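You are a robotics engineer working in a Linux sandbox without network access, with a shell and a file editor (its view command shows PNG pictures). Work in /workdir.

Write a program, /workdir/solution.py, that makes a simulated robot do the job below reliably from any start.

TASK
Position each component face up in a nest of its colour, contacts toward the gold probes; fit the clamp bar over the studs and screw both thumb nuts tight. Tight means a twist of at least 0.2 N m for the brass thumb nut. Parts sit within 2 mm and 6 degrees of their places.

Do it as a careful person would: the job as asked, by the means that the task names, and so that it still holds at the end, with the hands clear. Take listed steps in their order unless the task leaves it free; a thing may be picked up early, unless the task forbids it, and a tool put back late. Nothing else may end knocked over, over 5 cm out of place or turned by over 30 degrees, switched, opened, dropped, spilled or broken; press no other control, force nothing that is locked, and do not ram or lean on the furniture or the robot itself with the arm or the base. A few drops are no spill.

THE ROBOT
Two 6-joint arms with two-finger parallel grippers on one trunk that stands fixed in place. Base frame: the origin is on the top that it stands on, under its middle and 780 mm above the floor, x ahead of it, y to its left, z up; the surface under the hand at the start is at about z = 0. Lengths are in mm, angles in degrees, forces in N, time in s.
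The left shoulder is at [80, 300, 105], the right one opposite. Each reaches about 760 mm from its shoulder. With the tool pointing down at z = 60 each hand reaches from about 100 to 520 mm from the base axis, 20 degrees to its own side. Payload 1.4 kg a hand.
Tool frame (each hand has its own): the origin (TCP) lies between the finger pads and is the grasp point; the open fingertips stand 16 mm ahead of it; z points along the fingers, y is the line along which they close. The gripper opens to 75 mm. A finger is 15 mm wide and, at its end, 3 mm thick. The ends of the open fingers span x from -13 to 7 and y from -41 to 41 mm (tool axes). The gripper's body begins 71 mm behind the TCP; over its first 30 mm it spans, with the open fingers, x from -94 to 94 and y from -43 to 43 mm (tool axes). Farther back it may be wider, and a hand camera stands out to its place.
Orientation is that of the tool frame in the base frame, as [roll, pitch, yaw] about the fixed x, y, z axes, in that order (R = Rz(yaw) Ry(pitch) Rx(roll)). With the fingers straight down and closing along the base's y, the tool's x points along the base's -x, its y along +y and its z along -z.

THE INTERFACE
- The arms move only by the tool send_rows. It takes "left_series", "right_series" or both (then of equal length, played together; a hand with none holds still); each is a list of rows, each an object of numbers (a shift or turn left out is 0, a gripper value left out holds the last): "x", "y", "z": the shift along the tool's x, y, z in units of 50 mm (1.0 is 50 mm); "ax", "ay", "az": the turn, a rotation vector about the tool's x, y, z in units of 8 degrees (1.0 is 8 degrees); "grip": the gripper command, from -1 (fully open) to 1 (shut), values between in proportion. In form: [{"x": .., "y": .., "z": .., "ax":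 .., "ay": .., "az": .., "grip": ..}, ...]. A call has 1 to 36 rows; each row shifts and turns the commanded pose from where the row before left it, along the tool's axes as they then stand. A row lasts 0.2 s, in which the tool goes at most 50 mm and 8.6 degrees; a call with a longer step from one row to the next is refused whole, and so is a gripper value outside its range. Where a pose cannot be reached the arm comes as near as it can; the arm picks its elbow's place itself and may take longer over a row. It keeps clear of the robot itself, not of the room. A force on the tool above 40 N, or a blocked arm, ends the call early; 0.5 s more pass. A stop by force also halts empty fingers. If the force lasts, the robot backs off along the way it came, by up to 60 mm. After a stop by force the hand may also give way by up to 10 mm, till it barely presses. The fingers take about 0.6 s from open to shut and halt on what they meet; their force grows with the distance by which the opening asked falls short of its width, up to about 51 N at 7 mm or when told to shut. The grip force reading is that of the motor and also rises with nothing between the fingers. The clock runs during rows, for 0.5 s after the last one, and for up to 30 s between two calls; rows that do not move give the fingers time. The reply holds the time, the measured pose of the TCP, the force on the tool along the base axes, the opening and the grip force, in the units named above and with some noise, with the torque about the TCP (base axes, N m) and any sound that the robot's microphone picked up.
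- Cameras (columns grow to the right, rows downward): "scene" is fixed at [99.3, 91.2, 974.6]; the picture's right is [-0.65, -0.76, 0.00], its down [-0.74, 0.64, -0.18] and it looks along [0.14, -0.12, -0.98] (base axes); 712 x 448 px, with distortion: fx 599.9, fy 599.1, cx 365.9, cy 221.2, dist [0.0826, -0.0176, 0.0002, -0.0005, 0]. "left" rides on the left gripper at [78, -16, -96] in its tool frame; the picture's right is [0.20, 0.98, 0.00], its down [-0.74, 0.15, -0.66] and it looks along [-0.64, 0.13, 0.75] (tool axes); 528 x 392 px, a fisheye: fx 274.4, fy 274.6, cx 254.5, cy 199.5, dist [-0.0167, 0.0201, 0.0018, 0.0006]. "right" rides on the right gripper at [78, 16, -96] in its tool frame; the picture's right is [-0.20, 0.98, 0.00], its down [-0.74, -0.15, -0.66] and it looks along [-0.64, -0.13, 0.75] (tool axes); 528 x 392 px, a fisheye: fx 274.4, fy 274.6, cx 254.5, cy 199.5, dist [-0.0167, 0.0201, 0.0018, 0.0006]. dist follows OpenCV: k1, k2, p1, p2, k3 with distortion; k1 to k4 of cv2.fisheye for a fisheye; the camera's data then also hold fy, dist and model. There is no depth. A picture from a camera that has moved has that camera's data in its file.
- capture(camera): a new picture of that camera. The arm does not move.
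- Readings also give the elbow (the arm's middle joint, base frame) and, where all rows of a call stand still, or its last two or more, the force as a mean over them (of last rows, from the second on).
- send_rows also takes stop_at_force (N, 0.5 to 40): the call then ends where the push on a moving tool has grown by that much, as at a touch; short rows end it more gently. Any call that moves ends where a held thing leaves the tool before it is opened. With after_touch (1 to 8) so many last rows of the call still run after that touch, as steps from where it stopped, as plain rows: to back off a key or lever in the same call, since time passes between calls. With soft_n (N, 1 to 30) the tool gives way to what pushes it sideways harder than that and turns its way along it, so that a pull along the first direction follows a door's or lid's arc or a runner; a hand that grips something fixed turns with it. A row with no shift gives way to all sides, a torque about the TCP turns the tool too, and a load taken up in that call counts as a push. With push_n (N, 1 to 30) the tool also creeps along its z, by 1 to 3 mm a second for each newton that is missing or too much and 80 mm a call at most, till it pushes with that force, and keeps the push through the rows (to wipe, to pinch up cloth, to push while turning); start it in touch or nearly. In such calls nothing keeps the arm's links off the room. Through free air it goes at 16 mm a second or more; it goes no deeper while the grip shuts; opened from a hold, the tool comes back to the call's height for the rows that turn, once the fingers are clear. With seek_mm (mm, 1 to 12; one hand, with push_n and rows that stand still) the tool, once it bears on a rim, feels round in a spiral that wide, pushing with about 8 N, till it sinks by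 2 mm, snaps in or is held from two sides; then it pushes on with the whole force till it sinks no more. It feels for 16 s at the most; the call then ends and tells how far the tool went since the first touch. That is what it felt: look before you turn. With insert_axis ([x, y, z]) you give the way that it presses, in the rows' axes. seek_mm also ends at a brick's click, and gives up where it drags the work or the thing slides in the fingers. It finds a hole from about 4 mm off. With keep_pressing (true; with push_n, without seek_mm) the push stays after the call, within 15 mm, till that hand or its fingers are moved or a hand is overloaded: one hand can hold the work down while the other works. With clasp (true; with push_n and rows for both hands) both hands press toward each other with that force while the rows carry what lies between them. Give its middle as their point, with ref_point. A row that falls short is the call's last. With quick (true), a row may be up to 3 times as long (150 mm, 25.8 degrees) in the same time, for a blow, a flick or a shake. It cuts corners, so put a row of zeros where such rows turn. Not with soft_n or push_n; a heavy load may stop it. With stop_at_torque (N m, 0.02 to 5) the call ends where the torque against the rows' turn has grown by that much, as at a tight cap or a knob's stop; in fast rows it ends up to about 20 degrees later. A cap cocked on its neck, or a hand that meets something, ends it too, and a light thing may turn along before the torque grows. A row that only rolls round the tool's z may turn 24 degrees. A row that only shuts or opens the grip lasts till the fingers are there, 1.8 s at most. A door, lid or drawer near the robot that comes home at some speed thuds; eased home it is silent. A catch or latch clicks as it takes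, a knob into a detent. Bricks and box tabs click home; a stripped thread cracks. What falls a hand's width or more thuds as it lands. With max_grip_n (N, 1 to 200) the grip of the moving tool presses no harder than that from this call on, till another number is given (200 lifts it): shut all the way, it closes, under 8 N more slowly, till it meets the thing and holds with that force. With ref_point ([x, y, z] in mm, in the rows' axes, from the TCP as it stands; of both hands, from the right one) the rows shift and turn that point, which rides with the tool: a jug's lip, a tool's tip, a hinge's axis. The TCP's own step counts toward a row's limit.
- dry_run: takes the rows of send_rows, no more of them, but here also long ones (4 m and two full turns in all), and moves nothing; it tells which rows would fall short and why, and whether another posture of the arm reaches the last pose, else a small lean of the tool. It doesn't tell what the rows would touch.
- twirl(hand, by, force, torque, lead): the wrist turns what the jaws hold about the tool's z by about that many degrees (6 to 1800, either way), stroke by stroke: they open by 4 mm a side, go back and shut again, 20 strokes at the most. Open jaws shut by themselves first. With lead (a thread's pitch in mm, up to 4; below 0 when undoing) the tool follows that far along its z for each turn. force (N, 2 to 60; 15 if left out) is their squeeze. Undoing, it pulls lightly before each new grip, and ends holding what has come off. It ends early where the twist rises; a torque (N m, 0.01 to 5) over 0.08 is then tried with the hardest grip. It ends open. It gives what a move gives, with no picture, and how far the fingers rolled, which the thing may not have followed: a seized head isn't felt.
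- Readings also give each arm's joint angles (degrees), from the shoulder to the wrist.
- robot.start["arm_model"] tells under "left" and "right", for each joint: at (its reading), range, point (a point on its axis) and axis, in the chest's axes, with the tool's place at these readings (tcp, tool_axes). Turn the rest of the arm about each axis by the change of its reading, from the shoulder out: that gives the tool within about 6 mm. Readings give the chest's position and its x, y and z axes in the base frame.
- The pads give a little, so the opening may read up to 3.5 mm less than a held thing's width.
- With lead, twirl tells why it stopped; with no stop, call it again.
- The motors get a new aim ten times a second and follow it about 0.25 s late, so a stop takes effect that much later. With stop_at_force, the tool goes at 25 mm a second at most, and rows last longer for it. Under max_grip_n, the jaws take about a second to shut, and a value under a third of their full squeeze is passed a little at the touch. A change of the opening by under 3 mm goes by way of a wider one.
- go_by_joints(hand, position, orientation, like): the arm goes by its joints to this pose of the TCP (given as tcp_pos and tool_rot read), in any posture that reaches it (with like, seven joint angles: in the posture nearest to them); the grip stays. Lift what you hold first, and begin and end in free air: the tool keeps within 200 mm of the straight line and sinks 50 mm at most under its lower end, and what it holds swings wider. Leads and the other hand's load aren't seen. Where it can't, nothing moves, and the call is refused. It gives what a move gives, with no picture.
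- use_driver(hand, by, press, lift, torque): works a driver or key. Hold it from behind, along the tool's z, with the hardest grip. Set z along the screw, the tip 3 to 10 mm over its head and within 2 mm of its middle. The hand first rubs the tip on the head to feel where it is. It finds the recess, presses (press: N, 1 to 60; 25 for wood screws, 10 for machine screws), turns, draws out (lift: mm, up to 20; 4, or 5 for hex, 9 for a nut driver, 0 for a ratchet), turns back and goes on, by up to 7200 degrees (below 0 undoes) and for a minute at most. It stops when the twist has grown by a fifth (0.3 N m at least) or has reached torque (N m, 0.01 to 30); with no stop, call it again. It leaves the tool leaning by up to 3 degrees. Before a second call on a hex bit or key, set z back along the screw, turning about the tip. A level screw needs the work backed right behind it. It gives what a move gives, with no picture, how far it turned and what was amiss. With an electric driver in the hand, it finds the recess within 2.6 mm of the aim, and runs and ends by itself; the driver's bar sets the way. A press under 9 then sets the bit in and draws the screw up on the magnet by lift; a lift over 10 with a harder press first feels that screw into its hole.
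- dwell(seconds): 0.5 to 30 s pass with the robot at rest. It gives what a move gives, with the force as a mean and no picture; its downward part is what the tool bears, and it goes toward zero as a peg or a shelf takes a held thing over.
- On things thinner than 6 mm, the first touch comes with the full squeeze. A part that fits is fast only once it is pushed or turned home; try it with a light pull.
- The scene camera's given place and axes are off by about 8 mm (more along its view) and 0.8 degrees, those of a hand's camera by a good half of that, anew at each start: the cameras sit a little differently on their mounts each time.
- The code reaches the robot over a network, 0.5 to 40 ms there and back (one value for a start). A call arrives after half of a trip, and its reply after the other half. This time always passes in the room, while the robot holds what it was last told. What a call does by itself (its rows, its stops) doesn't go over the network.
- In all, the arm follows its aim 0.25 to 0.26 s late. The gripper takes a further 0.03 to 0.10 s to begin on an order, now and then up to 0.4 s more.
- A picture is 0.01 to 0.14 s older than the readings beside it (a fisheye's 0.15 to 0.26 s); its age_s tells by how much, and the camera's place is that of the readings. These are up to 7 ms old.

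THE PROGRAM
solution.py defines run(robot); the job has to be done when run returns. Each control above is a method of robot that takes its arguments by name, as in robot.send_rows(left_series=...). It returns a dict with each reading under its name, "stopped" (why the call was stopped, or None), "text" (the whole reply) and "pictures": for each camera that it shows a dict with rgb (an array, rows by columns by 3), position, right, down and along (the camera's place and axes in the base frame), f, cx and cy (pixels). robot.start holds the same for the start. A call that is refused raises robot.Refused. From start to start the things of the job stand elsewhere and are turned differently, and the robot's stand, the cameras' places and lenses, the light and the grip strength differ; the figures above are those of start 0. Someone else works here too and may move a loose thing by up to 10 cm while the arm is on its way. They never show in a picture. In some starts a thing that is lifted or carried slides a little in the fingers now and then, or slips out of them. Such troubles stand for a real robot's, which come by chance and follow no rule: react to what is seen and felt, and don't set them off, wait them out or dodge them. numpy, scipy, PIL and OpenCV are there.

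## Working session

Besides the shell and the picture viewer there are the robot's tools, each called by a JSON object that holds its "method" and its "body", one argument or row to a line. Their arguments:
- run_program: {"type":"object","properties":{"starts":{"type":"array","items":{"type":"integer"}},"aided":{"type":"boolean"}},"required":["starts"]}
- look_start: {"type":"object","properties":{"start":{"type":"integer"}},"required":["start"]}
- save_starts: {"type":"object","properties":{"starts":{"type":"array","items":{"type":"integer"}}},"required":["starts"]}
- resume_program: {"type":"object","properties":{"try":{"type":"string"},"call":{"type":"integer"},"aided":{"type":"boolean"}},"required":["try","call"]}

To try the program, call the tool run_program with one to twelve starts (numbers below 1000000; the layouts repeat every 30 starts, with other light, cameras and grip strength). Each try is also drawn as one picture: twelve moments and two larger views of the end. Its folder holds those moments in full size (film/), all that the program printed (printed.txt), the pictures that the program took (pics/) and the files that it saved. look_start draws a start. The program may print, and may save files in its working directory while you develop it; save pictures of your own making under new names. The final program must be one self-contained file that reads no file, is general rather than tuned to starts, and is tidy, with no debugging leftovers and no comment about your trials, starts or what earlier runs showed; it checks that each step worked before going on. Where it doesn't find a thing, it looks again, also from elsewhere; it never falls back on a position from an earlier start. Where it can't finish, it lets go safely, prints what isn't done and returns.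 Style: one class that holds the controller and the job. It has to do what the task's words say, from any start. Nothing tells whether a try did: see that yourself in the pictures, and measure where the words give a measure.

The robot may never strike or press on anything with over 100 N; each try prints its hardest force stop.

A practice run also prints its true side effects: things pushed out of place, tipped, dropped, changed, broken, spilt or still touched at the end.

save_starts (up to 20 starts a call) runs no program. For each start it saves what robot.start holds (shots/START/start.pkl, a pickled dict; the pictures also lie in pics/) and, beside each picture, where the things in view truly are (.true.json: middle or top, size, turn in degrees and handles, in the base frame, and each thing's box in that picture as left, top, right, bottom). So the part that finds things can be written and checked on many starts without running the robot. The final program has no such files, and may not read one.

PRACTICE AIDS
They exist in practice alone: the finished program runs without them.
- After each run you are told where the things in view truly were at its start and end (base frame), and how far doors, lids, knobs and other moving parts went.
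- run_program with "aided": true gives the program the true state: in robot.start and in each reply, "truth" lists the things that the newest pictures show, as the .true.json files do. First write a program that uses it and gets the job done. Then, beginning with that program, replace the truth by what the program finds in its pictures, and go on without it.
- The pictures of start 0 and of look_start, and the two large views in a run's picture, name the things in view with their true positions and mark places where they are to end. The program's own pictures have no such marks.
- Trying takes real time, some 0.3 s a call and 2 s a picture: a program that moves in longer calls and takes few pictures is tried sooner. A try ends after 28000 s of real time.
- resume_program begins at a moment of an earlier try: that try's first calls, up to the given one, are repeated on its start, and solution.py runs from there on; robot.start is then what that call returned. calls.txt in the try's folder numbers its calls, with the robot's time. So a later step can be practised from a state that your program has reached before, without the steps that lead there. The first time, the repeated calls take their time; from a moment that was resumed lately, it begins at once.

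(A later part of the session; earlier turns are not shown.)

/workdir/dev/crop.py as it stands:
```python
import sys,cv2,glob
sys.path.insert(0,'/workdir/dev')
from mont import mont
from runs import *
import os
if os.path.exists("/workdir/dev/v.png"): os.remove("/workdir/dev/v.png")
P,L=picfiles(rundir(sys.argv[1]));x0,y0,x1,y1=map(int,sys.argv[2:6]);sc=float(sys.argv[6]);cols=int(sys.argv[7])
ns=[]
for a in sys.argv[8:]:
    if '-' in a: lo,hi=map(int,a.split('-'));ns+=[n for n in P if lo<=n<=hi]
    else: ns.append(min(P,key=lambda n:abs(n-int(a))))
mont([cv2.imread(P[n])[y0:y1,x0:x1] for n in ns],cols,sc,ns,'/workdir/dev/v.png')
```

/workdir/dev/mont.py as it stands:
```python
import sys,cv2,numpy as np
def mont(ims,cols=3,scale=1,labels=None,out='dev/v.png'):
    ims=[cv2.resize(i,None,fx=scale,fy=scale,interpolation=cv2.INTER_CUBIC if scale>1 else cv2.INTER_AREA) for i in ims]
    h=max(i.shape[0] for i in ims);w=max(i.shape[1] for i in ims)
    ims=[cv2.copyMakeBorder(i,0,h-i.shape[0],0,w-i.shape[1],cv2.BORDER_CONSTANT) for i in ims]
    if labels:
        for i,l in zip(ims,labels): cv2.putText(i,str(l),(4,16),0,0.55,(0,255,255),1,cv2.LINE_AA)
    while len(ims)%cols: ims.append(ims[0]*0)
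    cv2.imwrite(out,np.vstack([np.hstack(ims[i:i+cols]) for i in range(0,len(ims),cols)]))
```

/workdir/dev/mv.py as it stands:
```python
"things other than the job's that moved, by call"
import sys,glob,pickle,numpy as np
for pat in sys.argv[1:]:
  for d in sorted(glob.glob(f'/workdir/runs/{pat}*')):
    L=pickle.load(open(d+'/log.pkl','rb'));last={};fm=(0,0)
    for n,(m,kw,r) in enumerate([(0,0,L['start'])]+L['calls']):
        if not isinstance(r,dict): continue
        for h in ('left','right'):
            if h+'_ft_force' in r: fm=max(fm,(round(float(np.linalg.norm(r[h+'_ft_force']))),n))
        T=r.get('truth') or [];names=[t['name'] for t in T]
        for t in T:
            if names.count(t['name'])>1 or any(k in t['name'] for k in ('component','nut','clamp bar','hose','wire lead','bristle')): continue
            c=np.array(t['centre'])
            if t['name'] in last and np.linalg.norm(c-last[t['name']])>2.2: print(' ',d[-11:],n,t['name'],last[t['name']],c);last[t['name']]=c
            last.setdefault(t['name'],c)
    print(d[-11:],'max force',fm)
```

```bash
cd /workdir && sed -n 960,1400p solution.py
```

```text
    def read(self, name):
        return self.reading[f"{self.arm.hand}_{name}"]

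    def tool(self):
        """The true pose of the tool at work."""
        return true_pose(posture(self.arm, read_pose(self.reading, self.arm.hand)), self.arm.errors)

    def yaw(self):
        return yaw_of(self.tool() @ pose(ry=180))

    def rows(self, poses, stride, turn=8.4):
        """Rows that lead the commanded pose through these nominal poses."""
        rows, start = [], self.arm.command
        for end in poses:
            whole = unpose(inv(start) @ end)
            count = int(max(norm(whole[:3]) / stride, norm(whole[3:]) / turn)) + 1
            way = [between(start, end, share) for share in np.linspace(0, 1, count + 1)]
            for before, after in zip(way, way[1:]):
                step = unpose(inv(before) @ after) / [50, 50, 50, 8, 8, 8]
                rows.append(dict(zip(("x", "y", "z", "ax", "ay", "az"), step.round(7).tolist())))
            start = end
        return rows

    def play(self, poses, stride=30.0, opening=None, **options):
        """Go through nominal poses and come to rest. Tells whether nothing cut that short."""
        arm = self.arm
        rows = self.rows(list(poses) + [poses[-1]], stride)
        if opening is not None:
            rows[0]["grip"] = float(np.clip(1 - 2 * opening / FULL_OPENING, -1, 1))
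        arm.command, arm.parked = poses[-1], False
        for first in range(0, len(rows), 36):
            self.reading = self.robot.send_rows(**{arm.hand + "_series": rows[first:first + 36]}, **options)
            if self.reading["stopped"] or "out of reach" in self.reading["text"]:
                arm.command = read_pose(self.reading, arm.hand)
                return False
        return True

    def jaws(self, opening, **options):
        self.play([self.arm.command], opening=opening, **options)

    def move(self, goal, **options):
        """Move the tool straight to a true pose."""
        return self.play([nominal_pose(self.arm, goal)], **options)

    def nudge(self, goal, gain=1.0, **options):
        """Shift the commanded pose by what the tool still lacks to a true pose."""
        now, wanted = read_pose(self.reading, self.arm.hand), nominal_pose(self.arm, goal)
        lead = unpose(inv(wanted) @ self.arm.command @ inv(now) @ between(now, wanted, gain))
        return self.play([wanted @ pose(*np.clip(lead, -MOST_LEAD, MOST_LEAD))], **options)

    def settle(self, goal, within):
        """Work against the joints' friction until the tool stands at a true pose."""
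        for _ in range(3):
            miss = unpose(inv(goal) @ self.tool())
            if np.all(np.abs(miss) < within):
                break
            self.nudge(goal, 0.7)

    def hover(self, tool, clear=CLEAR):
        """The pose above a tool pose at which fingers and load are clear, leaning if reach needs it."""
        points = np.concatenate(finger_solids(FULL_OPENING))
        if self.held:
            points = np.r_[points, apply(self.held.in_hand, corners(SIZE[self.held.kind]))]
        outward, across = pose(rz=bearing(self.arm, tool[:3, 3]))[:3, :2].T
        for lean in range(0, 46, 3):
            above = turn_about(tool[:3, 3], across, -lean) @ tool
            above[:3, 3] += outward * max(0.0, NEAREST - distance(self.arm, tool[:3, 3]))
            above[2, 3] += max(0.0, clear - apply(above, points)[:, 2].min())
            if reach_margin(self.arm, above) > 2:
                return above
        raise Trouble("a place is out of reach")

    def touching(self, tool, point):
        """A pose like this one with the fingertips at a point, leaning if reach needs it."""
        return with_tips_at(self.hover(with_tips_at(tool, point), 0.0), point)

    def keep_step(self):
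        """In free air: if the commanded pose has strayed from the tool, set it to where the tool is."""
        here = read_pose(self.reading, self.arm.hand)
        if norm(unpose(inv(here) @ self.arm.command) / [3, 3, 4, 1, 1, 1]) > 1:
            with contextlib.suppress(self.robot.Refused):
                self.reading = self.robot.go_by_joints(hand=self.arm.hand, position=list(self.read("tcp_pos")),
                                                       orientation=list(self.read("tool_rot")))
                self.arm.command = here

    def rise(self):
        """Lift the hand clear of everything."""
        now = self.tool()
        above = self.hover(now)
        if above[2, 3] > now[2, 3] + 4:
            upright = pose(z=min(25.0, above[2, 3] - now[2, 3])) @ now
            way = [upright, above] if reach_margin(self.arm, upright) > 1 else [above]
            self.play([nominal_pose(self.arm, frame) for frame in way], stride=20.0)
        self.keep_step()

    def route(self, goal):
        """Nominal poses along which the joints turn evenly to a true pose; the shoulder makes up for any dip."""
        arm = self.arm
        start, end = (inverse(arm, frame)[0] for frame in (arm.command, nominal_pose(arm, goal)))
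        way = np.linspace(start, end, int(np.abs(end - start).max() / 16) + 2)
        tips = [apply(forward(arm, joints)[0], TIP * UP) for joints in way]
        floor = min(tips[0][2], tips[-1][2])
        way[:, 1] -= np.degrees([max(floor - tip[2], 0.0) / distance(arm, tip) for tip in tips])
        return [forward(arm, joints)[0] for joints in way[1:]]

    def can_go(self, tool, arm=None):
        """Whether an arm keeps clear of the robot on its way down to a true pose, and around it.

        For the arm that is not at work, only what was refused before is ruled out.
        """
        arm = arm or self.arm
        key = (arm.hand, self.slack, tool.round(1).tobytes())
        if arm is self.arm:
            self.verdicts[key] = False
            with contextlib.suppress(Trouble):
                around = [pose(*shift) @ tool for shift in self.slack * (circle(6) - UP / 2)]
                way = self.route(self.hover(tool)) + [nominal_pose(arm, frame) for frame in [tool] + around]
                reply = self.robot.dry_run(**{arm.hand + "_series": self.rows(way, 500, 60)})
                self.verdicts[key] = "fall short" not in reply["text"]
        return self.verdicts.get(key, True)

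    def swing(self, yaw):
        """Draw the arm in and turn it to a bearing, but no farther toward the trunk than it is safe to."""
        base = self.arm.points[0]
        yaw = max(yaw, -50) if base[1] > 0 else min(yaw, 50)
        self.play(self.route(pose(*base[:2], rz=yaw) @ pointing_down(DRAWN_IN, 0, 125)), 45.0)

    def travel(self, tool, clear=CLEAR, opening=FULL_OPENING):
        """Go to the hover pose above a tool pose; an empty hand opens on the way."""
        if self.arm.parked:
            self.swing(bearing(self.arm, tool[:3, 3]))
        self.rise()
        if self.held:
            self.check_hold()
        way = self.route(self.hover(tool, clear))
        return self.play(way) if self.held else self.play(way, 45.0, opening)

    def park(self):
        self.rise()
        self.swing(bearing(self.arm, self.tool()[:3, 3]))
        self.swing(75 * np.sign(self.arm.points[0, 1]))
        self.arm.parked = True

    def use(self, arm):
        """Hand the work over to an arm, with the other one out of its way."""
        if arm is not self.arm and not self.arm.parked:
            self.park()
        self.arm = arm
        if not arm.calibrated:
            self.calibrate()

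    # ---- looking

    def look(self):
        """A view of the hand's camera, without the fingers. Pictures lag, so the arm rests first."""
        self.reading = self.robot.dwell(seconds=0.5)
        arm, tool = self.arm, self.tool()
        picture = self.robot.capture(camera=arm.hand)["pictures"][arm.hand]
        view = make_view(picture, tool @ arm.mount, arm.balance)
        return masked(view, [apply(tool, solid) for solid in finger_solids(self.read("gripper_width"))], 2)

    def look_down_on(self, spot, turn=0.0):
        """A view of a spot, from the hand that is best placed for it."""
        self.use(min(self.arms, key=lambda arm: max(distance(arm, spot), 465) - (arm is self.arm)))
        above = pointing_down(min(distance(self.arm, spot) - 20, 450), 0, spot[2], turn)
        self.travel(pose(*self.arm.points[0, :2], rz=bearing(self.arm, spot)) @ above)
        return self.look()

    def look_at_scene(self):
        """Park both arms, take a new view of the scene camera and see where the fixture stands."""
        at_work = self.arm
        for self.arm in sorted(self.arms, key=lambda arm: arm is not at_work):
            if not self.arm.parked:
                self.park()
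        self.arm = at_work
        picture = self.robot.capture(camera="scene")["pictures"]["scene"]
        view = make_view(picture, given_pose(picture))
        spotted = spot_fixture(view, self.fixture, any(part.kind == "bar" for part in self.fitted))
        if spotted is not None and (self.fixture is None or norm(unpose(inv(self.fixture) @ spotted)) > 6):
            self.fixture = spotted
        if self.fixture is None:
            raise Trouble("the fixture was not found")
        self.scene = make_view(picture, view.pose, white_balance(view, self.fixture))
        near_table = pixels(view, plane_grid(80, 250, 10) + [130, 0, 0])
        self.ground = np.median(sample(self.scene.rgb, near_table), (0, 1))
        self.colours = self.colours or nest_colours(self.scene, self.fixture)

    def fit_fixture(self, view, prior, spread, reaches):
        loaded = [np.sort(apply(part.place, corners(SIZE[part.kind])), 0)[[0, -1]] for part in self.fitted]
        return fit_outline(view, lambda frame: fixture_outline(view, frame, self.colours, loaded),
                           prior, spread, reaches)

    def calibrate(self):
        """Find the errors of the arm at work and its camera's mount from views of the fixture."""
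        arm, shots = self.arm, []
        toward = pose(*arm.points[0, :2], rz=bearing(arm, self.fixture[:3, 3]))
        reach = min(distance(arm, self.fixture[:3, 3]), 420.0)
        for short, yaw, sideways, forwards in ((0, 95, 0, 0), (90, 80, 0, 0), (0, 45, 12, 0), (70, 10, 0, -12),
                                               (0, -10, 0, 0), (0, -45, -12, 0), (90, -80, 0, 0), (0, -95, 0, 0)):
            over = toward @ pointing_down(max(reach - short, 170.0), 0, 0, yaw)
            self.travel(over @ pose(35, rx=sideways, ry=forwards), 90.0)
            shots.append((posture(arm, read_pose(self.reading, arm.hand)), self.look()))
        mean = {**shots[0][1].lens, "rgb": np.mean([view.lens["rgb"] for _, view in shots], 0)}
        arm.mount, share = fit_mount(make_view(mean, arm.mount), self.read("gripper_width"))
        sightings, balances = [], []
        for stance, view in shots:
            roughs = (align_nests(view, self.fixture @ pose(rz=turn), self.colours) for turn in (-8, 0, 8))
            found, share, count = max((self.fit_fixture(view, rough, [15, 15, 15, 5, 5, 5], (16, 12, 8, 4, 2))
                                       for rough in roughs), key=lambda fit: fit[2])
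            if share > 0.75 and count > 60:
                sightings.append((stance, self.fixture @ inv(found) @ view.pose @ inv(arm.mount)))
                balances.append(white_balance(view, found))
        if len(sightings) < 4:
            raise Trouble("the hand's camera did not show the fixture clearly")
        arm.errors, arm.calibrated = fit_errors(sightings), True
        arm.balance = arm.balance * np.median(balances, 0)

    def seen_fixture(self, view):
        """Where the fixture lies in this view, which makes up for what calibration left over."""
        if self.held:
            view = masked(view, [apply(self.tool() @ self.held.in_hand, corners(SIZE[self.held.kind]))])
        found, share, _ = self.fit_fixture(view, self.fixture, [2.5, 2.5, 2, 0.5, 0.5, 0.5], (10, 5, 3, 2))
        if share < 0.85:
            moved, better, _ = self.fit_fixture(view, self.fixture, [8, 8, 3, 1, 1, 4], (16, 10, 5, 3, 2))
            if better > share + 0.05:
                found, share = moved, better
        if share < 0.6:
            raise Trouble("the fixture is not where it was")
        if norm(unpose(inv(self.fixture) @ found)[[0, 1, 5]]) > 5:
            self.fixture = pose(*found[:2, 3], rz=yaw_of(found))
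        return found

    def without_lookalikes(self, view, part):
        """The view without the plate's rim for the bar, and without what else looks like brass for a nut."""
        if part.kind == "bar":
            rim = rectangle(PLATE[2] * UP, PLATE, np.linspace(-1, 1, 7).repeat(2)[1:-1])[:, 0]
            return masked(view, apply(self.fixture, rim).reshape(-1, 2, 3), 6)
        if part.kind != "nut":
            return view
        solids = [corners((NEST[0], 10, 14)) + [x, 29 * np.sign(y), PLATE[2]]
                  for (x, y), colour in zip(NESTS, self.colours) if colour == "yellow"]
        solids += [apply(other.place, hull_points("nut"))
                   for other in self.fitted if other.kind == "nut" and other is not part]
        return masked(view, [apply(self.fixture, solid) for solid in solids], 2)

    def at_fixture(self, frame, margin=0.0):
        """Whether a pose lies over the fixture's plate or within a margin of it."""
        return np.all(np.abs(apply(inv(self.fixture), frame[:3, 3])[:2]) < PLATE[:2] + margin)

    def visible(self, view, part, hint):
        """The poses of the loose parts like this one in a view of the hand's camera."""
        view, length = self.without_lookalikes(view, part), SIZE[part.kind][0]
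        guesses = [hint]
        for height in LEVELS if self.at_fixture(hint, 3 * length) else LEVELS[:1]:
            below = pose(*hint[:2, 3], height, rz=yaw_of(hint))
            guesses += [guess for guess in guess_parts(view, part.kind, part.colour, height) + [below]
                        if height == LEVELS[0] or self.at_fixture(guess, length)]
        fits = [locate(view, part.kind, guess) for guess in guesses if norm((guess - view.pose)[:2, 3]) < 300]
        known, found = [self.fixture @ other.place for other in self.fitted if other.name == part.name], []
        for frame, quality in sorted(fits, key=lambda pair: -pair[1]):
            if part.kind == "component" and self.at_fixture(frame, 13) and not white_on_black(view, frame):
                continue
            spots = pixels(view, [each[:3, 3] for each in [frame] + known + found])
            if quality > SURE[part.kind] and np.all(norm(spots[1:] - spots[0], axis=1) > 18):
                found.append(at_rest(view, part.kind, frame))
        return found

    def lookouts(self, part):
        """Poses worth a look for a part: where it was last, what the scene shows, then all around."""
        on_fixture = [self.fixture @ pose(x) for x in (-45, 45)]
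        if part.pose is not None:
            yield from [part.pose] + (on_fixture if self.at_fixture(part.pose, 30) else [])
        for fresh in (False, True):
            if fresh:
                self.look_at_scene()
            guesses = [fit_part(self.scene, part.kind, guess, [4, 4, 1, 1, 1, 8])
                       for guess in guess_parts(self.scene, part.kind, part.colour, LEVELS[0])
                       if not self.at_fixture(guess)]
            for guess, quality in sorted(guesses, key=lambda pair: -pair[1]):
                if quality > (0.3 if fresh else 0.6):
                    yield guess
        yield from on_fixture
        for arm, yaw in itertools.product(self.arms, range(75, -51, -25)):
            yield pose(*arm.points[0, :2], rz=yaw * np.sign(arm.points[0, 1])) @ pose(DRAWN_IN + 20, z=100)

    def align_scene(self, part):
        """Make the scene camera agree with the hand's around a loose part that both show."""
        for guess in guess_parts(self.scene, part.kind, part.colour, LEVELS[0]):
            shift = (part.pose - guess)[:2, 3]
            if norm(shift) < 15 and not self.at_fixture(guess):
                self.scene.pose = pose(*shift) @ self.scene.pose
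                return

    def could_lie(self, part, frame):
        """Whether a pose is within reach and, as much else is black, near where an upturned part was lost."""
        in_reach = min(distance(arm, frame[:3, 3]) for arm in self.arms) < 520
        return in_reach and (part.kind != "upturned" or norm((frame - part.pose)[:2, 3]) < 160)

    def find(self, part):
        """Look for a loose part of the right kind and colour. Notes its pose and gives a close view, or None."""
        for hint in (each for each in self.lookouts(part) if self.could_lie(part, each)):
            for last in (False, True):
                spot = hint[:3, 3]
                view = self.look_down_on(spot)
                hint = min((each for each in self.visible(view, part, hint) if self.could_lie(part, each)),
                           key=lambda frame: norm(frame[:3, 3] - spot), default=None)
                if hint is None:
                    break
                if last or norm(hint[:3, 3] - spot) < 40:
                    part.pose = hint
                    self.align_scene(part)
                    return view
        return None

    # ---- planning

    def grasps(self, kind, leans, twists=(0,), shifts=((0, 0),)):
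        """The ways to hold a part, each with the tool's pose in the part's frame.

        A twisted grasp or one shifted off centre is for parts that lie too near the robot for any other.
        """
        toward_camera = 15.0 if kind == "bar" else 0.0
        return [Record(yaw=yaw, lean=lean, awkward=abs(twist) * (1 + abs(x) / 7) + abs(x) + abs(y) / 2,
                       opening=2 * SIZE[kind][int(yaw % 180 == 0)] + 13 + 0.4 * abs(twist) + 2 * abs(y),
                       tool=pointing_down(0, 0, GRIP_HEIGHT[kind] + 3 + (kind != "nut") * abs(lean) / 12, yaw + twist)
                       @ pose(toward_camera + x, y, ry=lean) @ pose(z=3 - TIP))
                for yaw in range(0, 360, {"bar": 180, "nut": 30}.get(kind, 90))
                for lean, twist, (x, y) in itertools.product(leans, twists, shifts)]

    def free_places(self, part):
        return [place for place in part.places
                if all(norm((place - other.place)[:3, 3]) > 1 for other in self.fitted)]

    def missed(self, tool):
        """How often work at about this tool pose has failed."""
        return sum(norm(unpose(inv(miss) @ tool)) < 10 for miss in self.misses)

    def finishes(self, part):
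        """The arms and grasps with which a part can be fitted, and the free place for each.

        They are upright ones, unless all of those have failed or are out of reach. An upturned
        component has no place yet: it takes a steep grasp to turn it over.
        """
        if part.kind == "upturned":
            return [Record(arm=arm, place=pose(), grasp=grasp, margin=0)
                    for arm in self.arms for grasp in self.grasps(part.kind, [STEEP_LEAN])]
        options = []
        for arm, place, grasp in itertools.product(self.arms, self.free_places(part),
                                                   self.grasps(part.kind, (0, -15, 15))):
            tool = self.fixture @ place @ grasp.tool
            if part.kind == "nut" or grasp.yaw % 180 == 0:
                options.append(Record(arm=arm, place=place, grasp=grasp, tool=tool,
                                      rank=2 * self.missed(tool) + (grasp.lean != 0)))
        for rank in sorted({option.rank for option in options}):
            found = [option for option in options if option.rank == rank]
            for each in found:
                each.margin = min(20, *(reach_margin(each.arm, pose(z=height) @ each.tool)
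                                        for height in (0, ENTRY[part.kind] + 10)))
            found = [each for each in found if each.margin > 3 and self.can_go(each.tool, each.arm)]
            if found:
                return found
        raise Trouble("its place is out of reach")

    def risk_from(self, views, targets=()):
        """A function that tells how cramped the hand would be at a pose; 0 means plenty of room.

        It counts coming near the bins or the fixture, having the view cut off by a bin, standing low
        in room that no view shows free, leaning the wrist far out toward the back of the bench and,
        weighted by wary, hanging over big things of unknown height that lie farther ahead than beyond.
        """
        fixture = [corners(PLATE), corners((58, 39, COLLAR_TOP))]
        fixture += [corners((5, 5, STUD_TOP)) + [x, 0, 0] for x in (-STUD_X, STUD_X)]
        fixture += [apply(part.place, hull_points(part.kind)) for part in self.fitted]
        fixture, bins = [apply(self.fixture, solid) for solid in fixture], bin_solids(self.scene)
        low = low_mask(self.scene, self.ground, fixture + bins)
        known = fixture + [apply(part.pose, hull_points(part.kind)) for part in targets]
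        sights = [(view, bare_mask(view, self.ground) | view.free - masked(view, known).free) for view in views]

        def in_doubt(points):
            hidden = np.all([sample(bare, pixels(view, points)) == 0 for view, bare in sights], 0)
            return np.mean(hidden & (points[:, 2] < CLEAR - 6))

        def risk(tool, opening, wary=0.15, beyond=0.0):
            fingers, rest = (apply(tool, points) for points in hand_points(opening + 5))
            blind = clearance(apply(tool, np.linspace(TIP * UP, UNDERSIDES[-1][0], 12)), bins) < 10
            room = min(clearance(np.r_[fingers, rest], fixture), clearance(np.r_[fingers, rest], bins) - 10)
            overhang = np.mean((sample(low, pixels(self.scene, rest)) == 0) & (rest[:, 0] > beyond))
            jutting = 180 - tilt_of(tool) > MOST_LEAN + 1 and apply(tool, -220 * UP)[0] > BACK
            return (in_doubt(fingers) + 2 * in_doubt(rest) + max(0, 6 - room) / 25 + blind / 4 + jutting
                    + wary * overhang)

        return risk

    def plan(self, part, view):
        """The best pick: an arm, a grasp, and the finish that suits them if there is one."""
        finishes, risk = self.finishes(part), self.risk_from([view, self.scene], [part])
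        limit, picks = lean_limit(tilt_of(part.pose)), []
        leans = [side * lean for lean in (15, 23, 30, 46, 57, 70, 145, 165) for side in (-1, 1)]
        plain = self.grasps(part.kind, [0, *leans, 180])
        awkward = self.grasps(part.kind, (0, -12, 12, -23, 23), (0, -9, 9, -18, 18, -33, 33),
                              ((0, 0), (0, -13), (0, 13), (-7, 0), (7, 0)))
        steep = self.grasps(part.kind, [STEEP_LEAN] if part.kind == "upturned" else [])
        for grasps, most_lean, least_merit in ((steep, STEEP_LEAN + 2, -10), (plain, limit, -40),
                                               (awkward, limit, -np.inf)):
            for arm, grasp in itertools.product(self.arms, grasps):
                tool = part.pose @ grasp.tool
                if 180 - tilt_of(tool) > most_lean or grasp.opening > FULL_OPENING + 5:
                    continue
                margin = min(reach_margin(arm, tool @ pose(z=-height)) for height in (0, 20))
                if margin < 2.5:
                    continue
                finish = max((each for each in finishes
                              if each.arm is arm and each.grasp.lean == grasp.lean and not grasp.awkward
                              and (part.kind != "component" or each.grasp.yaw == grasp.yaw)),
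                             key=lambda each: each.margin, default=None)
                merit = (min(margin, 12) + (20 + finish.margin / 4 if finish else 0) + 8 * (arm is self.arm)
                         - 150 * risk(tool, grasp.opening) - 30 * self.missed(tool)
                         - abs(grasp.lean) / 3 - grasp.awkward - 60 * abs(tool[2, 1]))
                picks.append(Record(arm=arm, grasp=grasp, finish=finish, finishes=finishes, merit=merit))
            for pick in sorted(picks, key=lambda each: -each.merit):
                if pick.merit > least_merit and self.can_go(part.pose @ pick.grasp.tool, pick.arm):
                    return pick
        raise Trouble("it lies where no hand can take it")

    def footprint(self, part, frame, margin=13):
        """Points of the table that a part put down at this pose needs free, with the fingers."""
        return apply(frame, plane_grid(*SIZE[part.kind][:2] + margin, 3))

    def ground_for(self, part, view):
        """The pixels that show ground to put a part on. The bar may lie across the mat's edge."""
        width = 9 if part.kind == "bar" else 1
        return cv2.morphologyEx(bare_mask(view, self.ground), cv2.MORPH_CLOSE, np.ones((width, width)))

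    def resting_tool(self, part, spot):
        """The tool pose that sets the held part down at a spot, as level as the tool may lean, or on its edge."""
        tool = spot @ inv(part.in_hand)
        lean = np.degrees(np.arctan2(-tool[2, 0], -tool[2, 2]))
        on_edge = part.kind == "upturned" and abs(lean + STEEP_LEAN) < 1
        wanted = EDGE_LEAN if on_edge else np.clip(lean, -lean_limit(lean), lean_limit(lean))
        tool = turn_about(spot[:3, 3], tool[:3, 1], lean - wanted) @ tool
```

```bash
cd /workdir && sed -n 1400,1848p solution.py
```

```text
        tool = turn_about(spot[:3, 3], tool[:3, 1], lean - wanted) @ tool
        return pose(z=-apply(tool @ part.in_hand, hull_points(part.kind))[:, 2].min()) @ tool

    def free_spots(self, part, finishes):
        """Bare places for the held part, well apart, from which it can be taken for one of the finishes."""
        def roomy(tool):
            return risk(tool, 2 * SIZE[part.kind][1] + 13, wary, beyond) < most

        def suits(arm, tool):
            return reach_margin(arm, pose(z=20) @ tool) > 12 and roomy(tool) and self.can_go(tool, arm)

        bare, risk = self.ground_for(part, self.scene), self.risk_from([self.scene])
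        middle = (self.tool()[:2, 3] + self.fixture[:2, 3] + [200, 0]) / 3
        grid = sorted((xy for xy in itertools.product(range(130, 400, 15), range(-240, 560, 15))
                       if min(distance(arm, xy) for arm in self.arms) > NEAREST + 15),
                      key=lambda xy: norm(xy - middle))
        given = []
        for (room, wary, beyond, most), (x, y) in itertools.product(SPOT_DEMANDS, grid):
            if any(norm(other[:2, 3] - [x, y]) < 40 for other in given):
                continue
            choices = []
            for yaw in range(0, 360, 15 if part.kind == "bar" else 30):
                spot = pose(x, y, rz=yaw)
                if not sample(bare, pixels(self.scene, self.footprint(part, spot, room))).all():
                    continue
                tool = self.resting_tool(part, spot)
                margin = reach_margin(self.arm, pose(z=20) @ tool)
                if margin > 6 and roomy(tool):
                    choices.append((margin, spot))
            for _, spot in sorted(choices, key=lambda pair: -pair[0]):
                useful = not finishes or any(suits(each.arm, spot @ each.grasp.tool) for each in finishes)
                if useful and self.can_go(self.resting_tool(part, spot)):
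                    given.append(spot)
                    yield spot
                    break

    # ---- handling

    def track(self, part):
        """Update the pose of a loose part from a new view, unless a bin hides it or glare its black back."""
        view, fits = self.without_lookalikes(self.look(), part), []
        for shift in [np.zeros(3), *circle(6) * 6]:
            fits.append(fit_part(view, part.kind, pose(*shift) @ part.pose, [4, 4, 1.5, 1, 1, 3]))
            if fits[-1][1] > SURE[part.kind]:
                break
        found, quality = best_fit(fits)
        sight = np.linspace(part.pose[:3, 3], view.pose[:3, 3], 20)
        hidden = quality < SURE[part.kind] and clearance(sight, bin_solids(self.scene)) < 10
        if hidden or (part.kind == "upturned" and quality < 0.85):
            return
        if quality < (GLARING_NUT if part.kind == "nut" else SURE[part.kind] - 0.1):
            raise Trouble("it is no longer where it was seen")
        part.pose = at_rest(view, part.kind, found)

    def pick(self, part, grasp, opening):
        """Close in on a part under the camera's guidance and grip it."""
        self.misses.append(part.pose @ grasp)
        self.travel(part.pose @ grasp, opening=opening)
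        above = SIZE[part.kind][2] - GRIP_HEIGHT[part.kind]
        for height in (above + 16, above + 2, 0.0):
            self.track(part)
            goal = part.pose @ grasp @ pose(z=-height)
            if self.at_fixture(goal) and part.pose[2, 3] > NEST_FLOOR - 3:
                goal[2, 3] = max(goal[2, 3], GUIDE_TOP + TIP + 1)
            if not self.nudge(goal, stride=20.0) or (self.tool() - goal)[2, 3] > (9 if height else 5):
                raise Trouble("the hand did not get to it")
        self.settle(goal, [0.8, 2.0, 0.9, 2, 2, 2])
        if norm((goal - self.tool())[:3, 3]) > 4.5:
            raise Trouble("something is in the way of the hand")
        part.in_hand = inv(grasp)
        part.in_hand[:3, 3] = (inv(self.tool()) @ part.pose)[:3, 3] * [1, 0, 1]
        self.jaws(0.0, max_grip_n=200 if part.kind in ("bar", "nut") else 25)
        self.held = part
        self.scene = masked(self.scene, [apply(part.pose, corners(SIZE[part.kind] + [6, 6, 0]))])
        self.check_hold()
        self.misses.pop()

    def check_hold(self):
        if not -4.0 < self.read("gripper_width") - 2 * SIZE[self.held.kind][1] < 8.0:
            if self.held.kind == "component":
                self.upturned.pose = self.tool() @ self.held.in_hand
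            self.release(13.0)
            raise Trouble("it is not in the fingers")

    def along_sight(self, in_hand, deeper):
        """A pose in the hand, moved along the camera's line of sight to lie so much deeper."""
        sight = (in_hand - self.arm.mount)[:3, 3]
        return pose(*sight * deeper / sight[2]) @ in_hand

    def watch(self):
        """See in one picture how the part sits in the hand and where the fixture is.

        That tells too little of a small part's depth and tilt in the fingers, so these are kept.
        """
        view = self.look()
        self.check_hold()
        part, tool, small = self.held, self.tool(), self.held.kind in FACE
        expected, plain, tilt = tool @ part.in_hand, self.without_lookalikes(view, part), 1 if small else 6
        found, quality = fit_part(plain, part.kind, expected, [3, 0.5, 3, 0.5, tilt, 0.5])
        if quality < SURE[part.kind]:
            starts = [expected @ pose(x, 0, -2, ry=tilt * turn) for x in range(-8, 9, 4) for turn in (-2, 0, 2)]
            found, quality = best_fit(fit_part(plain, part.kind, start, [3, 1, 3, 2, tilt, 2]) for start in starts)
        if quality < SURE[part.kind] - 0.1:
            raise Trouble("it has shifted in the fingers")
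        found = inv(tool) @ found
        if small:
            was, face = (frame @ pose(z=FACE[part.kind]) for frame in (part.in_hand, found))
            face = self.along_sight(face, (was - face)[2, 3])
            found = pose(*(face - was)[:3, 3]) @ part.in_hand
        part.in_hand, self.seen = found, self.seen_fixture(view)

    def release(self, gap):
        part, self.held = self.held, None
        part.pose = self.tool() @ part.in_hand
        self.jaws(max(2 * SIZE[part.kind][1], self.read("gripper_width")) + gap)

    def lower(self, tool):
        """Ease the held part down to the table. Tells whether it got there."""
        self.move(pose(z=10) @ tool, stride=12.0)
        if (self.tool() - tool)[2, 3] < 22:
            self.nudge(pose(z=-1) @ tool, stride=4.0)
        return (self.tool() - tool)[2, 3] < 14

    def tip_over(self, part):
        """Sweep the fingertips up across a part that stands on its edge, so that it falls on what was its top."""
        middle, way = apply(part.pose, SIZE[part.kind][2] / 2 * UP), unit(part.pose[:3, 2] * [1, 1, 0])
        start = self.touching(pointing_down(yaw=self.yaw()), middle - 22 * way - 2 * UP)
        self.travel(start, opening=10.0)
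        self.move(start, stride=15.0)
        self.settle(start, 2.0)
        self.nudge(pose(*32 * way + 16 * UP) @ start, stride=6.0)

    def put_down(self, part, finishes=()):
        """Set the part in the hand down where it suits the finishes, else on any bare spot, else where it was."""
        self.rise()
        origin = pose(*part.pose[:2, 3], rz=yaw_of(part.pose))
        useful = self.free_spots(part, finishes) if finishes else []
        for spot in itertools.chain(useful, self.free_spots(part, []), [origin]):
            tool = self.resting_tool(part, spot)
            arrived = self.travel(tool)
            self.check_hold()
            view = masked(self.look(), [apply(self.tool() @ part.in_hand, corners(SIZE[part.kind] + [6, 3, 0]))], 8)
            spots = pixels(view, self.footprint(part, spot))
            shown = sample(cv2.erode(view.free, np.ones((15, 15))), spots)
            blocked = np.mean(shown > sample(self.ground_for(part, view), spots))
            if arrived and (blocked < 0.03 or spot is origin) and self.lower(tool):
                self.misses += [tool] * (spot is origin)
                self.release(13.0)
                self.move(self.tool() @ pose(z=-15))
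                if part.kind == "upturned" and tilt_of(part.pose) > 60:
                    self.tip_over(part)
                return
        raise Trouble("there is no room to put it down")

    def take(self, part, view):
        """Pick up a part that a view shows. Tells whether the grasp suits its place; else it is put down again."""
        for _ in range(ATTEMPTS):
            pick = self.plan(part, view)
            self.use(pick.arm)
            if self.can_go(part.pose @ pick.grasp.tool):
                break
        else:
            raise Trouble("it lies where no hand can take it")
        symmetric = part.kind != "component"
        spin = pose(rz=pick.grasp.yaw * symmetric)
        part.pose = part.pose @ spin
        self.pick(part, inv(spin) @ pick.grasp.tool, pick.grasp.opening)
        if pick.finish:
            part.place = pick.finish.place @ pose(rz=pick.finish.grasp.yaw * symmetric)
        else:
            self.put_down(part, pick.finishes)
        return pick.finish is not None

    def fetch(self, part):
        """Get a part into a hand in a grasp that suits its place, by way of the table if need be."""
        self.look_at_scene()
        for _ in range(ATTEMPTS):
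            view = self.find(part)
            if view is None and part.kind == "component" and self.upturned.pose is not None:
                self.fetch(self.upturned)
                self.put_down(self.upturned)
            elif view is None:
                raise Trouble("it was not found")
            elif self.take(part, view):
                return
        raise Trouble("no grasp was found that suits its place")

    # ---- fitting

    def over_place(self, height, x=0.0, y=0.0):
        """The tool pose that has the held part at this offset from its place."""
        return self.seen @ self.held.place @ pose(x, y, height) @ inv(self.held.in_hand)

    def offset(self):
        """How far the held part is from its place, along that place's axes."""
        return (inv(self.seen @ self.held.place) @ self.tool() @ self.held.in_hand)[:3, 3]

    def feel_depth(self):
        """Rest the held part off centre on its guides or stud, which tells how deep it sits in the fingers."""
        part, entry, aside = self.held, ENTRY[self.held.kind], (3.5, 3.5)
        for _ in range(3):
            self.move(self.over_place(entry + 6, *aside), stride=20.0)
            self.nudge(self.over_place(entry - 7, *aside), stride=4.0)
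            self.watch()
            if norm(self.read("ft_torque")[:2]) > BODY_TOUCH:
                break
            if norm(self.offset()[:2] - aside) < 3:
                part.in_hand = self.along_sight(part.in_hand, np.clip(self.offset()[2] - entry, -5, 7))
                return
        raise Trouble("something is in the way of the hand")

    def jiggle(self, way):
        """Twist and tap the held part where it bears on a rim, while urging it along a way."""
        part = self.held
        start, twist = self.arm.command @ part.in_hand, np.degrees(0.8 / SIZE[part.kind][0])
        steps = [pose(*way * (0.5 + count / 6), 4 * (count % 2 == 0), rz=twist * (-1) ** count) for count in range(6)]
        self.play([start @ step @ inv(part.in_hand) for step in np.repeat([*steps, pose(*way / 2)], 2, 0)])

    def fingers_bear(self):
        """Whether a component hangs right over its nest, and only the fingers stand on the guides."""
        aside = apply(inv(self.seen @ self.held.place) @ self.tool(), TIP * UP)[0]
        return self.held.kind == "component" and abs(aside) > 1.8 and np.all(np.abs(self.offset()) < [0.7, 0.7, 4.5])

    def press_below(self, height, aim, watched):
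        """Press the held part toward its place. Tells whether it came below a height over that place."""
        self.nudge(self.over_place(height - 5.5, aim), stride=4.0)
        for count in range(3):
            if count:
                lack = [aim, 0] - self.offset()[:2]
                self.jiggle(np.clip(lack, -3, 3) + 1.5 * unit(lack))
            if watched:
                self.watch()
            if self.offset()[2] < height or (count and self.fingers_bear()):
                return True
        return False

    def insert(self):
        """Lower the held part into its place, trying again while it catches on the rim."""
        kind, self.seen = self.held.kind, self.fixture
        entry, stages = ENTRY[kind], STAGES[kind]
        self.travel(self.over_place(entry + 10))
        self.check_hold()
        self.misses.append(self.over_place(0))
        self.watch()
        for aim in (0, 0, 0.8, -0.8):
            if 180 - tilt_of(self.over_place(0)) > MOST_LEAN:
                raise Trouble("it sits too far askew in the fingers")
            if kind in FACE:
                self.feel_depth()
            if not self.move(self.over_place(entry + 9), stride=20.0):
                raise Trouble("the hand did not get to its place")
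            for above in (6.0, 3.5, 1.5):
                if above > 3:
                    self.watch()
                self.nudge(self.over_place(entry + above, aim))
            if all(self.press_below(stage, aim, stage == stages[0]) for stage in stages):
                return
        raise Trouble("it does not go into its place")

    def gap_under(self, view, nut, seat):
        """How far above the bar a view shows a nut on its stud; None if it does not show it there."""
        view = self.without_lookalikes(view, nut)
        found, quality = best_fit(fit_part(view, "nut", seat @ pose(z=gap), [0.03, 0.03, 3, 0.02, 0.02, 0.02])
                                  for gap in (2, 9))
        gap = (inv(seat) @ found)[2, 3]
        return max(gap, 0.0) if quality > GLARING_NUT and -3 < gap < ENTRY["nut"] + 2 else None

    def shows_in_place(self, view, part):
        place = self.seen_fixture(view) @ part.place
        if part.kind == "nut":
            return self.gap_under(view, part, place) is not None
        found, quality = fit_part(view, part.kind, place, [1, 1, 1, 3, 3, 3])
        miss = unpose(inv(place) @ found)
        return quality > SURE[part.kind] - 0.05 and np.all(np.abs(miss) < [2.2, 2.2, 2.5, 5, 5, 5.5])

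    def lies_flat(self, part):
        """Whether the fingertips, pressed on a component, find it down in its nest and not on the guides."""
        if part.kind != "component":
            return True
        tool = self.touching(self.tool(), apply(self.fixture @ part.place, LABEL_TOP * UP))
        self.travel(tool, GUIDE_TOP + 18, 10.0)
        self.nudge(pose(z=-6) @ tool, stride=5.0)
        tips = apply(inv(self.seen_fixture(self.look()) @ part.place) @ self.tool(), FINGER)
        self.move(pose(z=15) @ tool, stride=10.0)
        self.jaws(45.0)
        return abs(tips[:, 2].min() - LABEL_TOP) < 1.5

    def confirm(self, part, view):
        """Check a fitted part, from elsewhere too if this view leaves a doubt; else count it as loose."""
        spot = (self.fixture @ part.place)[:3, 3]
        views = itertools.chain([view], (self.look_down_on(spot, turn) for turn in (-40, 40)))
        if not any(self.shows_in_place(each, part) for each in views):
            self.fitted = [other for other in self.fitted if other is not part]
            raise Trouble(f"the {part.name} does not sit in its place")

    def fell_into_place(self, part):
        """Whether a part that left the fingers over the fixture sits in one of its free places."""
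        if part.pose is None or not self.at_fixture(part.pose):
            return False
        view = self.look_down_on(self.fixture[:3, 3])
        for place in self.free_places(part):
            part.place = place
            if self.shows_in_place(view, part):
                return True
        return False

    def fit(self, part):
        """Bring a part to its place and let go of it."""
        if any(other is part for other in self.fitted):
            return
        if not (self.fell_into_place(part) and self.lies_flat(part)):
            self.fetch(part)
            self.insert()
            self.release(9.0)
            self.move(pose(z=20) @ self.tool(), stride=10.0)
            if not self.lies_flat(part):
                raise Trouble("it does not lie flat")
            self.misses.pop()
        self.fitted.append(part)
        self.confirm(part, self.look())

    def check_all(self, parts):
        """See that these parts are all still in their places, and put back what is not."""
        for part in parts:
            self.fit(part)
        view = self.look_down_on(self.fixture[:3, 3])
        for part in parts:
            self.confirm(part, view)

    # ---- screwing

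    def stroke_yaws(self, nut):
        """Put the better arm to work on a nut, and give the tool's yaws along one stroke of it."""
        stud = (self.fixture @ nut.place)[:3, 3]

        def tool(yaw, above=0.0):
            return pointing_down(*stud + (GRIP_HEIGHT["nut"] + TIP + above) * UP, yaw)

        def in_reach(arm):
            return longest_run(bearing(arm, stud) + np.arange(96, -97, -8), lambda yaw: min(
                reach_margin(arm, tool(yaw, above)) for above in (0, 25)) > 2)

        for arm in sorted(self.arms, key=lambda arm: -len(in_reach(arm)) * (2 if arm is self.arm else 1)):
            self.use(arm)
            self.rise()
            yaws = longest_run(in_reach(arm), lambda yaw: self.can_go(tool(yaw, -3)))
            if len(yaws) > 4:
                return yaws
        raise Trouble("no hand has room to turn it")

    def twist(self, last_yaw):
        """Turn the gripped nut on in small steps while it resists. Gives the greatest twist it held."""
        start, twists = self.tool(), [0.0]
        room = (self.yaw() - last_yaw + 20) % 360 - 20
        for angle in np.arange(3, min(room, 75), 3):
            self.move(start @ pose(rz=angle))
            twists.append(self.read("ft_torque")[2])
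            if min(twists[-2:]) > FIRM or (len(twists) > 4 and max(twists[-4:]) < SNUG / 2):
                break
        return np.minimum(twists, np.roll(twists, 1)).max()

    def tighten(self, nut):
        """Run a nut down its stud, stroke by stroke, and twist it tight on the bar."""
        self.fit(nut)
        yaws, opening = self.stroke_yaws(nut), 2 * SIZE["nut"][1] + 16
        seat, gap, holds = self.fixture @ nut.place, ENTRY["nut"] / 2, []

        def tool(yaw, above):
            return pointing_down(*seat[:3, 3] + (gap + GRIP_HEIGHT["nut"] + TIP + above) * UP, yaw)

        def sweep(way, above, **options):
            return self.play([nominal_pose(self.arm, tool(yaw, above)) for yaw in way], **options)

        self.travel(tool(yaws[0], 14), opening=opening)
        self.nudge(tool(yaws[0], 14))
        for _ in range(int(12 * 360 / (yaws[0] - yaws[-1]))):
            self.keep_step()
            view = self.look()
            seat = self.seen_fixture(view) @ nut.place
            gap = self.gap_under(view, nut, seat)
            if gap is None:
                self.confirm(nut, view)
                raise Trouble("it was lost from view")
            if holds and (holds[-1] > FIRM or len(holds) > 1):
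                if gap > 2.5:
                    raise Trouble("it is stiff before it meets the bar")
                return
            if not sweep(yaws[np.argmin(np.abs(wrap(yaws - self.yaw())))::-1], 0.5):
                yaws = yaws[2:] if len(yaws) > 5 else yaws
                continue
            self.jaws(0.0, max_grip_n=200)
            if not sweep(yaws, -3.0, stop_at_torque=SNUG) or self.read("ft_torque")[2] > SNUG:
                held = self.twist(yaws[-1])
                holds += [held] * int(held > TIGHT)
            self.play([read_pose(self.reading, self.arm.hand)], opening=opening)
        raise Trouble("it does not come tight")

    # ---- the whole job

    def recover(self):
        """After trouble: empty the hand and see how things stand now."""
        try:
            if self.held:
                self.put_down(self.held)
            elif self.read("gripper_width") < 30:
                self.jaws(36.0)
        finally:
            self.look_at_scene()

    def attempt(self, title, step, *arguments):
        """Do a step, and again after any trouble. Tells whether it worked."""
        for count in range(ATTEMPTS):
            self.slack = SLACKS[count % len(SLACKS)]
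            try:
                if count:
                    self.recover()
                step(*arguments)
                return True
            except (Trouble, self.robot.Refused, ValueError, cv2.error) as trouble:
                print(f"{title}: {trouble}")
        return False

    def steps(self):
        """The steps of the job in their order: a title, a method and its arguments."""
        nests = [pose(x, y, NEST_FLOOR, rz=90 * np.sign(y)) for x, y in NESTS]
        studs = [pose(x, 0, COLLAR_TOP + SIZE["bar"][2]) for x in (-STUD_X, STUD_X)]
        components = [make_part("component", f"{colour} component",
                                [nest for nest, own in zip(nests, self.colours) if own == colour], colour)
                      for colour in self.colours]
        bar = make_part("bar", "clamp bar", [pose(z=COLLAR_TOP)])
        nuts = [make_part("nut", "thumb nut", studs, "brass") for _ in studs]
        return [*((f"seating a {each.name}", self.fit, each) for each in components),
                ("checking the components", self.check_all, components),
                ("fitting the clamp bar", self.fit, bar),
                *(("tightening a thumb nut", self.tighten, nut) for nut in nuts)]

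    def run(self):
        if not self.attempt("finding the fixture", self.look_at_scene):
            print("Not done: the whole job.")
            return
        steps = self.steps()
        while steps and self.attempt(*steps[0]):
            steps.pop(0)
        self.attempt("clearing the hands", self.recover)
        print("Not done: " + ", ".join(step[0] for step in steps) + "." if steps else "Done.")


def run(robot):
    Job(robot).run()
```

```bash
cd /workdir && W=200 dev/lg 054_start100 340 420 | head -80
```

```text
[343 148]    fixture [ 0.78  0.06  1.32 -0.15  0.29 -0.01] 0.93 209
[343 148]   check red component [ 0.57 -0.03 -1.14 -0.18 -1.    0.06] 0.95 T30/0
[343 148] CHECKPOINT s343
[343 148] FIT yellow component
[344 150]    SYNC [-1.03 -1.19 -3.64  0.31 -0.31 -0.08]
[348 157] scene [165.64 141.92   0.     0.     0.    98.16]
[348 157] bins [(array([ 423., -839.]), array([ 501., -770.])), (array([ 450., -714.]), array([ 548., -670.]))]
[348 157]   scene guesses [([592.0, 336.0], 0.9), ([176.0, 532.0], 0.87), ([185.0, 409.0], 0.86)]
[352 161]   lookout [175.63 532.07   2.07] left
[352 161]    cand [ 164.57  532.05   -0.9     2.4     0.33 -134.85] 0.99
[352 161]    cand [ 172.86  529.92    4.14   19.82   -3.97 -133.55] 0.64
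[352 161]    cand [ 172.82  532.15    1.13   15.42   -1.78 -134.34] 0.62
[356 161]   plan []
[356 161]   plan [('l', 180, 0, 0, 0, 0, 37, 0.08, (211, 0.38), 20, 34), ('l', 90, 0, 0, 0, 0, 14, 0.07, (194, 0.37), None, 9), ('l', 180, -15, 0, 0, 0, 43, 0.04, (199, 0.25), None, 8), ('l', 270, 0, 
[357 161]   chosen ('l', 180, 0, 0, 0, 0, 37, 0.08, (211, 0.38), 20, 34)
[361 165]   pick 1 [ 165.13  532.1    -0.63    2.28    0.94 -134.79] 0.99
[364 167]   pick 1 [ 164.02  531.17   -0.26    0.88    0.92 -134.31] 0.99
[367 169]   pick 1 [ 164.03  531.56   -0.58    0.99    1.96 -134.23] 0.99
[368 171] TROUBLE seating a yellow component the hand did not get to it
[369 172]    SYNC [-0.95  0.81 -4.59 -0.31 -0.34 -0.01]
[373 176] scene [165.63 141.79   0.     0.     0.    97.96]
[373 176] bins [(array([ 430., -832.]), array([ 505., -782.])), (array([ 450., -713.]), array([ 547., -671.]))]
[373 176] FIT yellow component
[374 176] scene [165.6  141.93   0.     0.     0.    98.23]
[374 176] bins [(array([ 431., -831.]), array([ 508., -784.])), (array([ 450., -713.]), array([ 547., -671.]))]
[378 179]   lookout [163.28 530.28   1.62] left
[378 179]    cand [ 164.61  532.62   -1.48    2.      0.05 -134.79] 0.99
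[378 179]    cand [ 164.61  532.62   -1.48    2.      0.05 -134.79] 0.99
[378 179]    cand [ 164.61  532.63   -1.5     2.01    0.06 -134.79] 0.99
[382 179]   plan []
[382 179]   plan [('l', 90, 0, 0, 0, 0, 14, 0.07, (194, 0.37), None, 9), ('l', 180, -15, 0, 0, 0, 43, 0.04, (199, 0.25), None, 9), ('l', 270, 0, 0, 0, 0, 37, 0.09, (208, 0.52), None, 7), ('l', 180, -2
[383 179]   chosen ('l', 90, 0, 0, 0, 0, 14, 0.07, (194, 0.37), None, 9)
[387 185]   pick 1 [ 164.82  531.33    0.48   -1.25    2.26 -134.16] 0.99
[390 188]   pick 1 [ 164.56  529.56   -0.12   -0.89    1.85 -133.87] 0.98
[393 190]   pick 1 [ 164.06  529.58    0.87   -0.49    1.8  -133.78] 0.98
[394 191]    settle [-0.41  2.92 -1.65 -0.42  0.17 -0.04]
[395 192]    settle [ 0.09  2.94 -1.55 -0.62  0.16 -0.14]
[396 193]    settle [ 0.5   2.74 -1.01 -0.72  0.04 -0.15]
[398 196]   width 25.2 22.5
[399 197]    SYNC [ 0.12  1.71 -4.05 -0.45  0.2   0.12]
[402 198]   spot [ 265.  195.    0.   -0.   -0. -120.] (22, 10, 0, 0.12) False
[406 206]   blocked 0.0
[407 208]   lower [-1.48 -0.65 12.96] [0.0, -0.4, 0.6]
[408 209]   lower [ 1.   -0.23 -0.08] [-0.1, -0.2, 3.4]
[414 215]   lookout [265.99 194.72  -0.08] left
[414 215]    cand [ 266.82  194.63    0.94   -1.14    2.11 -119.92] 0.99
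[414 215]    cand [ 266.82  194.63    0.94   -1.15    2.12 -119.92] 0.99
[414 215]    cand [ 266.84  194.63    0.91   -1.1     2.1  -119.91] 0.99
[418 215]   plan []
[418 215]   plan [('l', 0, 0, 0, 0, 0, 36, 0.0, (18, 0.01), 20, 45), ('l', 180, 0, 0, 0, 0, 36, 0.0, (25, 0.03), 20, 44), ('l', 90, 0, 0, 0, 0, 37, 0.0, (27, 0.01), None, 20), ('l', 0, 15, 0, 0, 0, 36
[419 215]   chosen ('l', 0, 0, 0, 0, 0, 36, 0.0, (18, 0.01), 20, 45)
```

```bash
cd /workdir && W=200 dev/lg 054_start100 600 660 | head -60; python3 dev/mv.py 054
```

```text
[603 410]    fixture [ 0.02  1.24  0.73 -0.06  0.27 -0.08] 0.95 139
[603 410]   touch [-0.41 -1.23] 6.26 1 [0.5, -1.6, 4.5] T29/0
[607 414]    fixture [ 0.07  0.5   0.71  0.11  0.21 -0.03] 0.94 145
[607 414]   check blue component [ 0.01 -0.79 -0.9   0.56 -0.15 -0.46] 0.96 T29/0
[607 414] CHECKPOINT s607
[607 414] FIT blue component
[611 422] scene [167.75 141.92   0.     0.     0.    98.54]
[611 422] bins [(array([ 414., -831.]), array([ 480., -787.])), (array([ 450., -710.]), array([ 548., -671.]))]
[611 422]   scene guesses [([272.0, 482.0], 0.64)]
[612 424]    SYNC [-2.84 -0.62 -1.4  -0.29 -0.17  0.32]
[616 427]   lookout [271.98 481.89   2.17] left
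[616 427]    cand [261.92 482.51   3.43   3.59  -1.97  81.43] 0.97
[616 427]    cand [267.94 480.48   4.13   3.4    4.49  83.14] 0.86
[616 427]    cand [268.03 480.75   3.67   3.83   5.59  83.62] 0.84
[618 427]   plan []
[618 427]   plan [('l', 0, 0, 0, 0, 0, 36, 0.31, (156, 0.71), 20, -2), ('l', 0, -23, 0, 0, 0, 41, 0.16, (128, 0.55), None, -12), ('l', 0, -15, 0, 0, 0, 47, 0.23, (135, 0.63), None, -19), ('l', 270, 0,
[619 427]   chosen ('l', 0, 0, 0, 0, 0, 36, 0.31, (156, 0.71), 20, -2)
[620 427]    SYNC [-2.87  0.88  0.94 -0.21  0.13  0.32]
[624 432]   pick 1 [260.67 483.34   4.21   0.72  -2.39  80.89] 0.97
[625 433] TROUBLE seating a blue component the hand did not get to it
[626 435]    SYNC [-2.05 -1.15 -3.31  0.21 -0.41  0.02]
[630 439] scene [167.95 141.87   0.     0.     0.    98.58]
[630 439] bins [(array([ 416., -833.]), array([ 487., -786.])), (array([ 447., -714.]), array([ 547., -670.]))]
[630 439] FIT blue component
[631 439] scene [167.94 141.92   0.     0.     0.    98.59]
[631 439] bins [(array([ 432., -827.]), array([ 508., -787.])), (array([ 449., -714.]), array([ 548., -670.]))]
[632 442]    SYNC [-2.69 -0.6  -0.01 -0.15 -0.18  0.71]
[636 444]   lookout [260.75 482.29   6.41] left
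[636 444]    cand [261.92 482.53   3.07   3.38  -1.14  81.68] 0.97
[636 444]    cand [261.92 482.52   3.08   3.35  -1.15  81.67] 0.97
[636 444]    cand [261.64 482.18   3.7    3.41  -0.53  81.68] 0.97
[638 444]   plan []
[638 444]   plan [('l', 0, -23, 0, 0, 0, 41, 0.18, (127, 0.55), None, -15), ('l', 0, -15, 0, 0, 0, 47, 0.23, (135, 0.63), None, -20), ('l', 0, 0, 0, 0, 0, 36, 0.32, (156, 0.71), 20, -33), ('l', 270, 0
[639 444]   chosen ('l', 0, -23, 0, 0, 0, 41, 0.18, (127, 0.55), None, -15)
[640 444]    SYNC [-2.1   1.37 -2.41 -0.11 -0.01  0.41]
[644 449]   pick 1 [260.77 481.28   3.34   0.5   -1.19  80.53] 0.96
[647 452]   pick 1 [260.35 480.33   3.36   1.15  -0.19  80.34] 0.93
[650 454]   pick 1 [259.19 479.37   4.31   0.89  -0.54  80.96] 0.93
[651 455]    settle [-0.22 -0.14 -1.38 -0.01  0.04  0.36]
[652 456]    settle [-0.82  0.37 -0.36  0.02 -0.17  0.01]
[653 457]    settle [-0.37  0.75  0.21  0.02 -0.17  0.01]
[654 459]   width 23.0 20.9
[655 461]    SYNC [-2.25 -1.2  -2.96  0.38 -0.44 -0.08]
[658 462]   spot [265. 210.   0.   0.   0. -30.] (22, 10, 0, 0.12) False
  54_start100 394 good bin [310. 560.  30.] [318. 563.  30.]
54_start100 max force (11, 368)
54_start101 max force (8, 482)
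54_start102 max force (7, 514)
54_start103 max force (10, 345)
54_start104 max force (8, 229)
54_start105 max force (9, 726)
54_start106 max force (10, 512)
54_start113 max force (8, 293)
  054_start90 900 parts mat [250. 148.   2.] [251. 142.   2.]
054_start90 max force (8, 734)
054_start92 max force (8, 303)
054_start93 max force (9, 108)
054_start99 max force (11, 400)
```

```bash
cd /workdir && ls runs/054_start100 | head -20; ls runs/054_start100/pics | head -8; python3 dev/crop.py 054_start100 0 0 712 448 2 1 374
```

```text
calls.txt
cp_cal.pkl
cp_s1029.pkl
cp_s1296.pkl
cp_s1301.pkl
cp_s343.pkl
cp_s462.pkl
cp_s5.pkl
cp_s519.pkl
cp_s607.pkl
cp_s717.pkl
cp_s772.pkl
cp_s780.pkl
cp_s853.pkl
film
film.png
log.pkl
out.txt
pics
printed.txt
000_left.json
000_left.png
000_right.json
000_right.png
000_scene.json
000_scene.png
006_scene.json
006_scene.png
```

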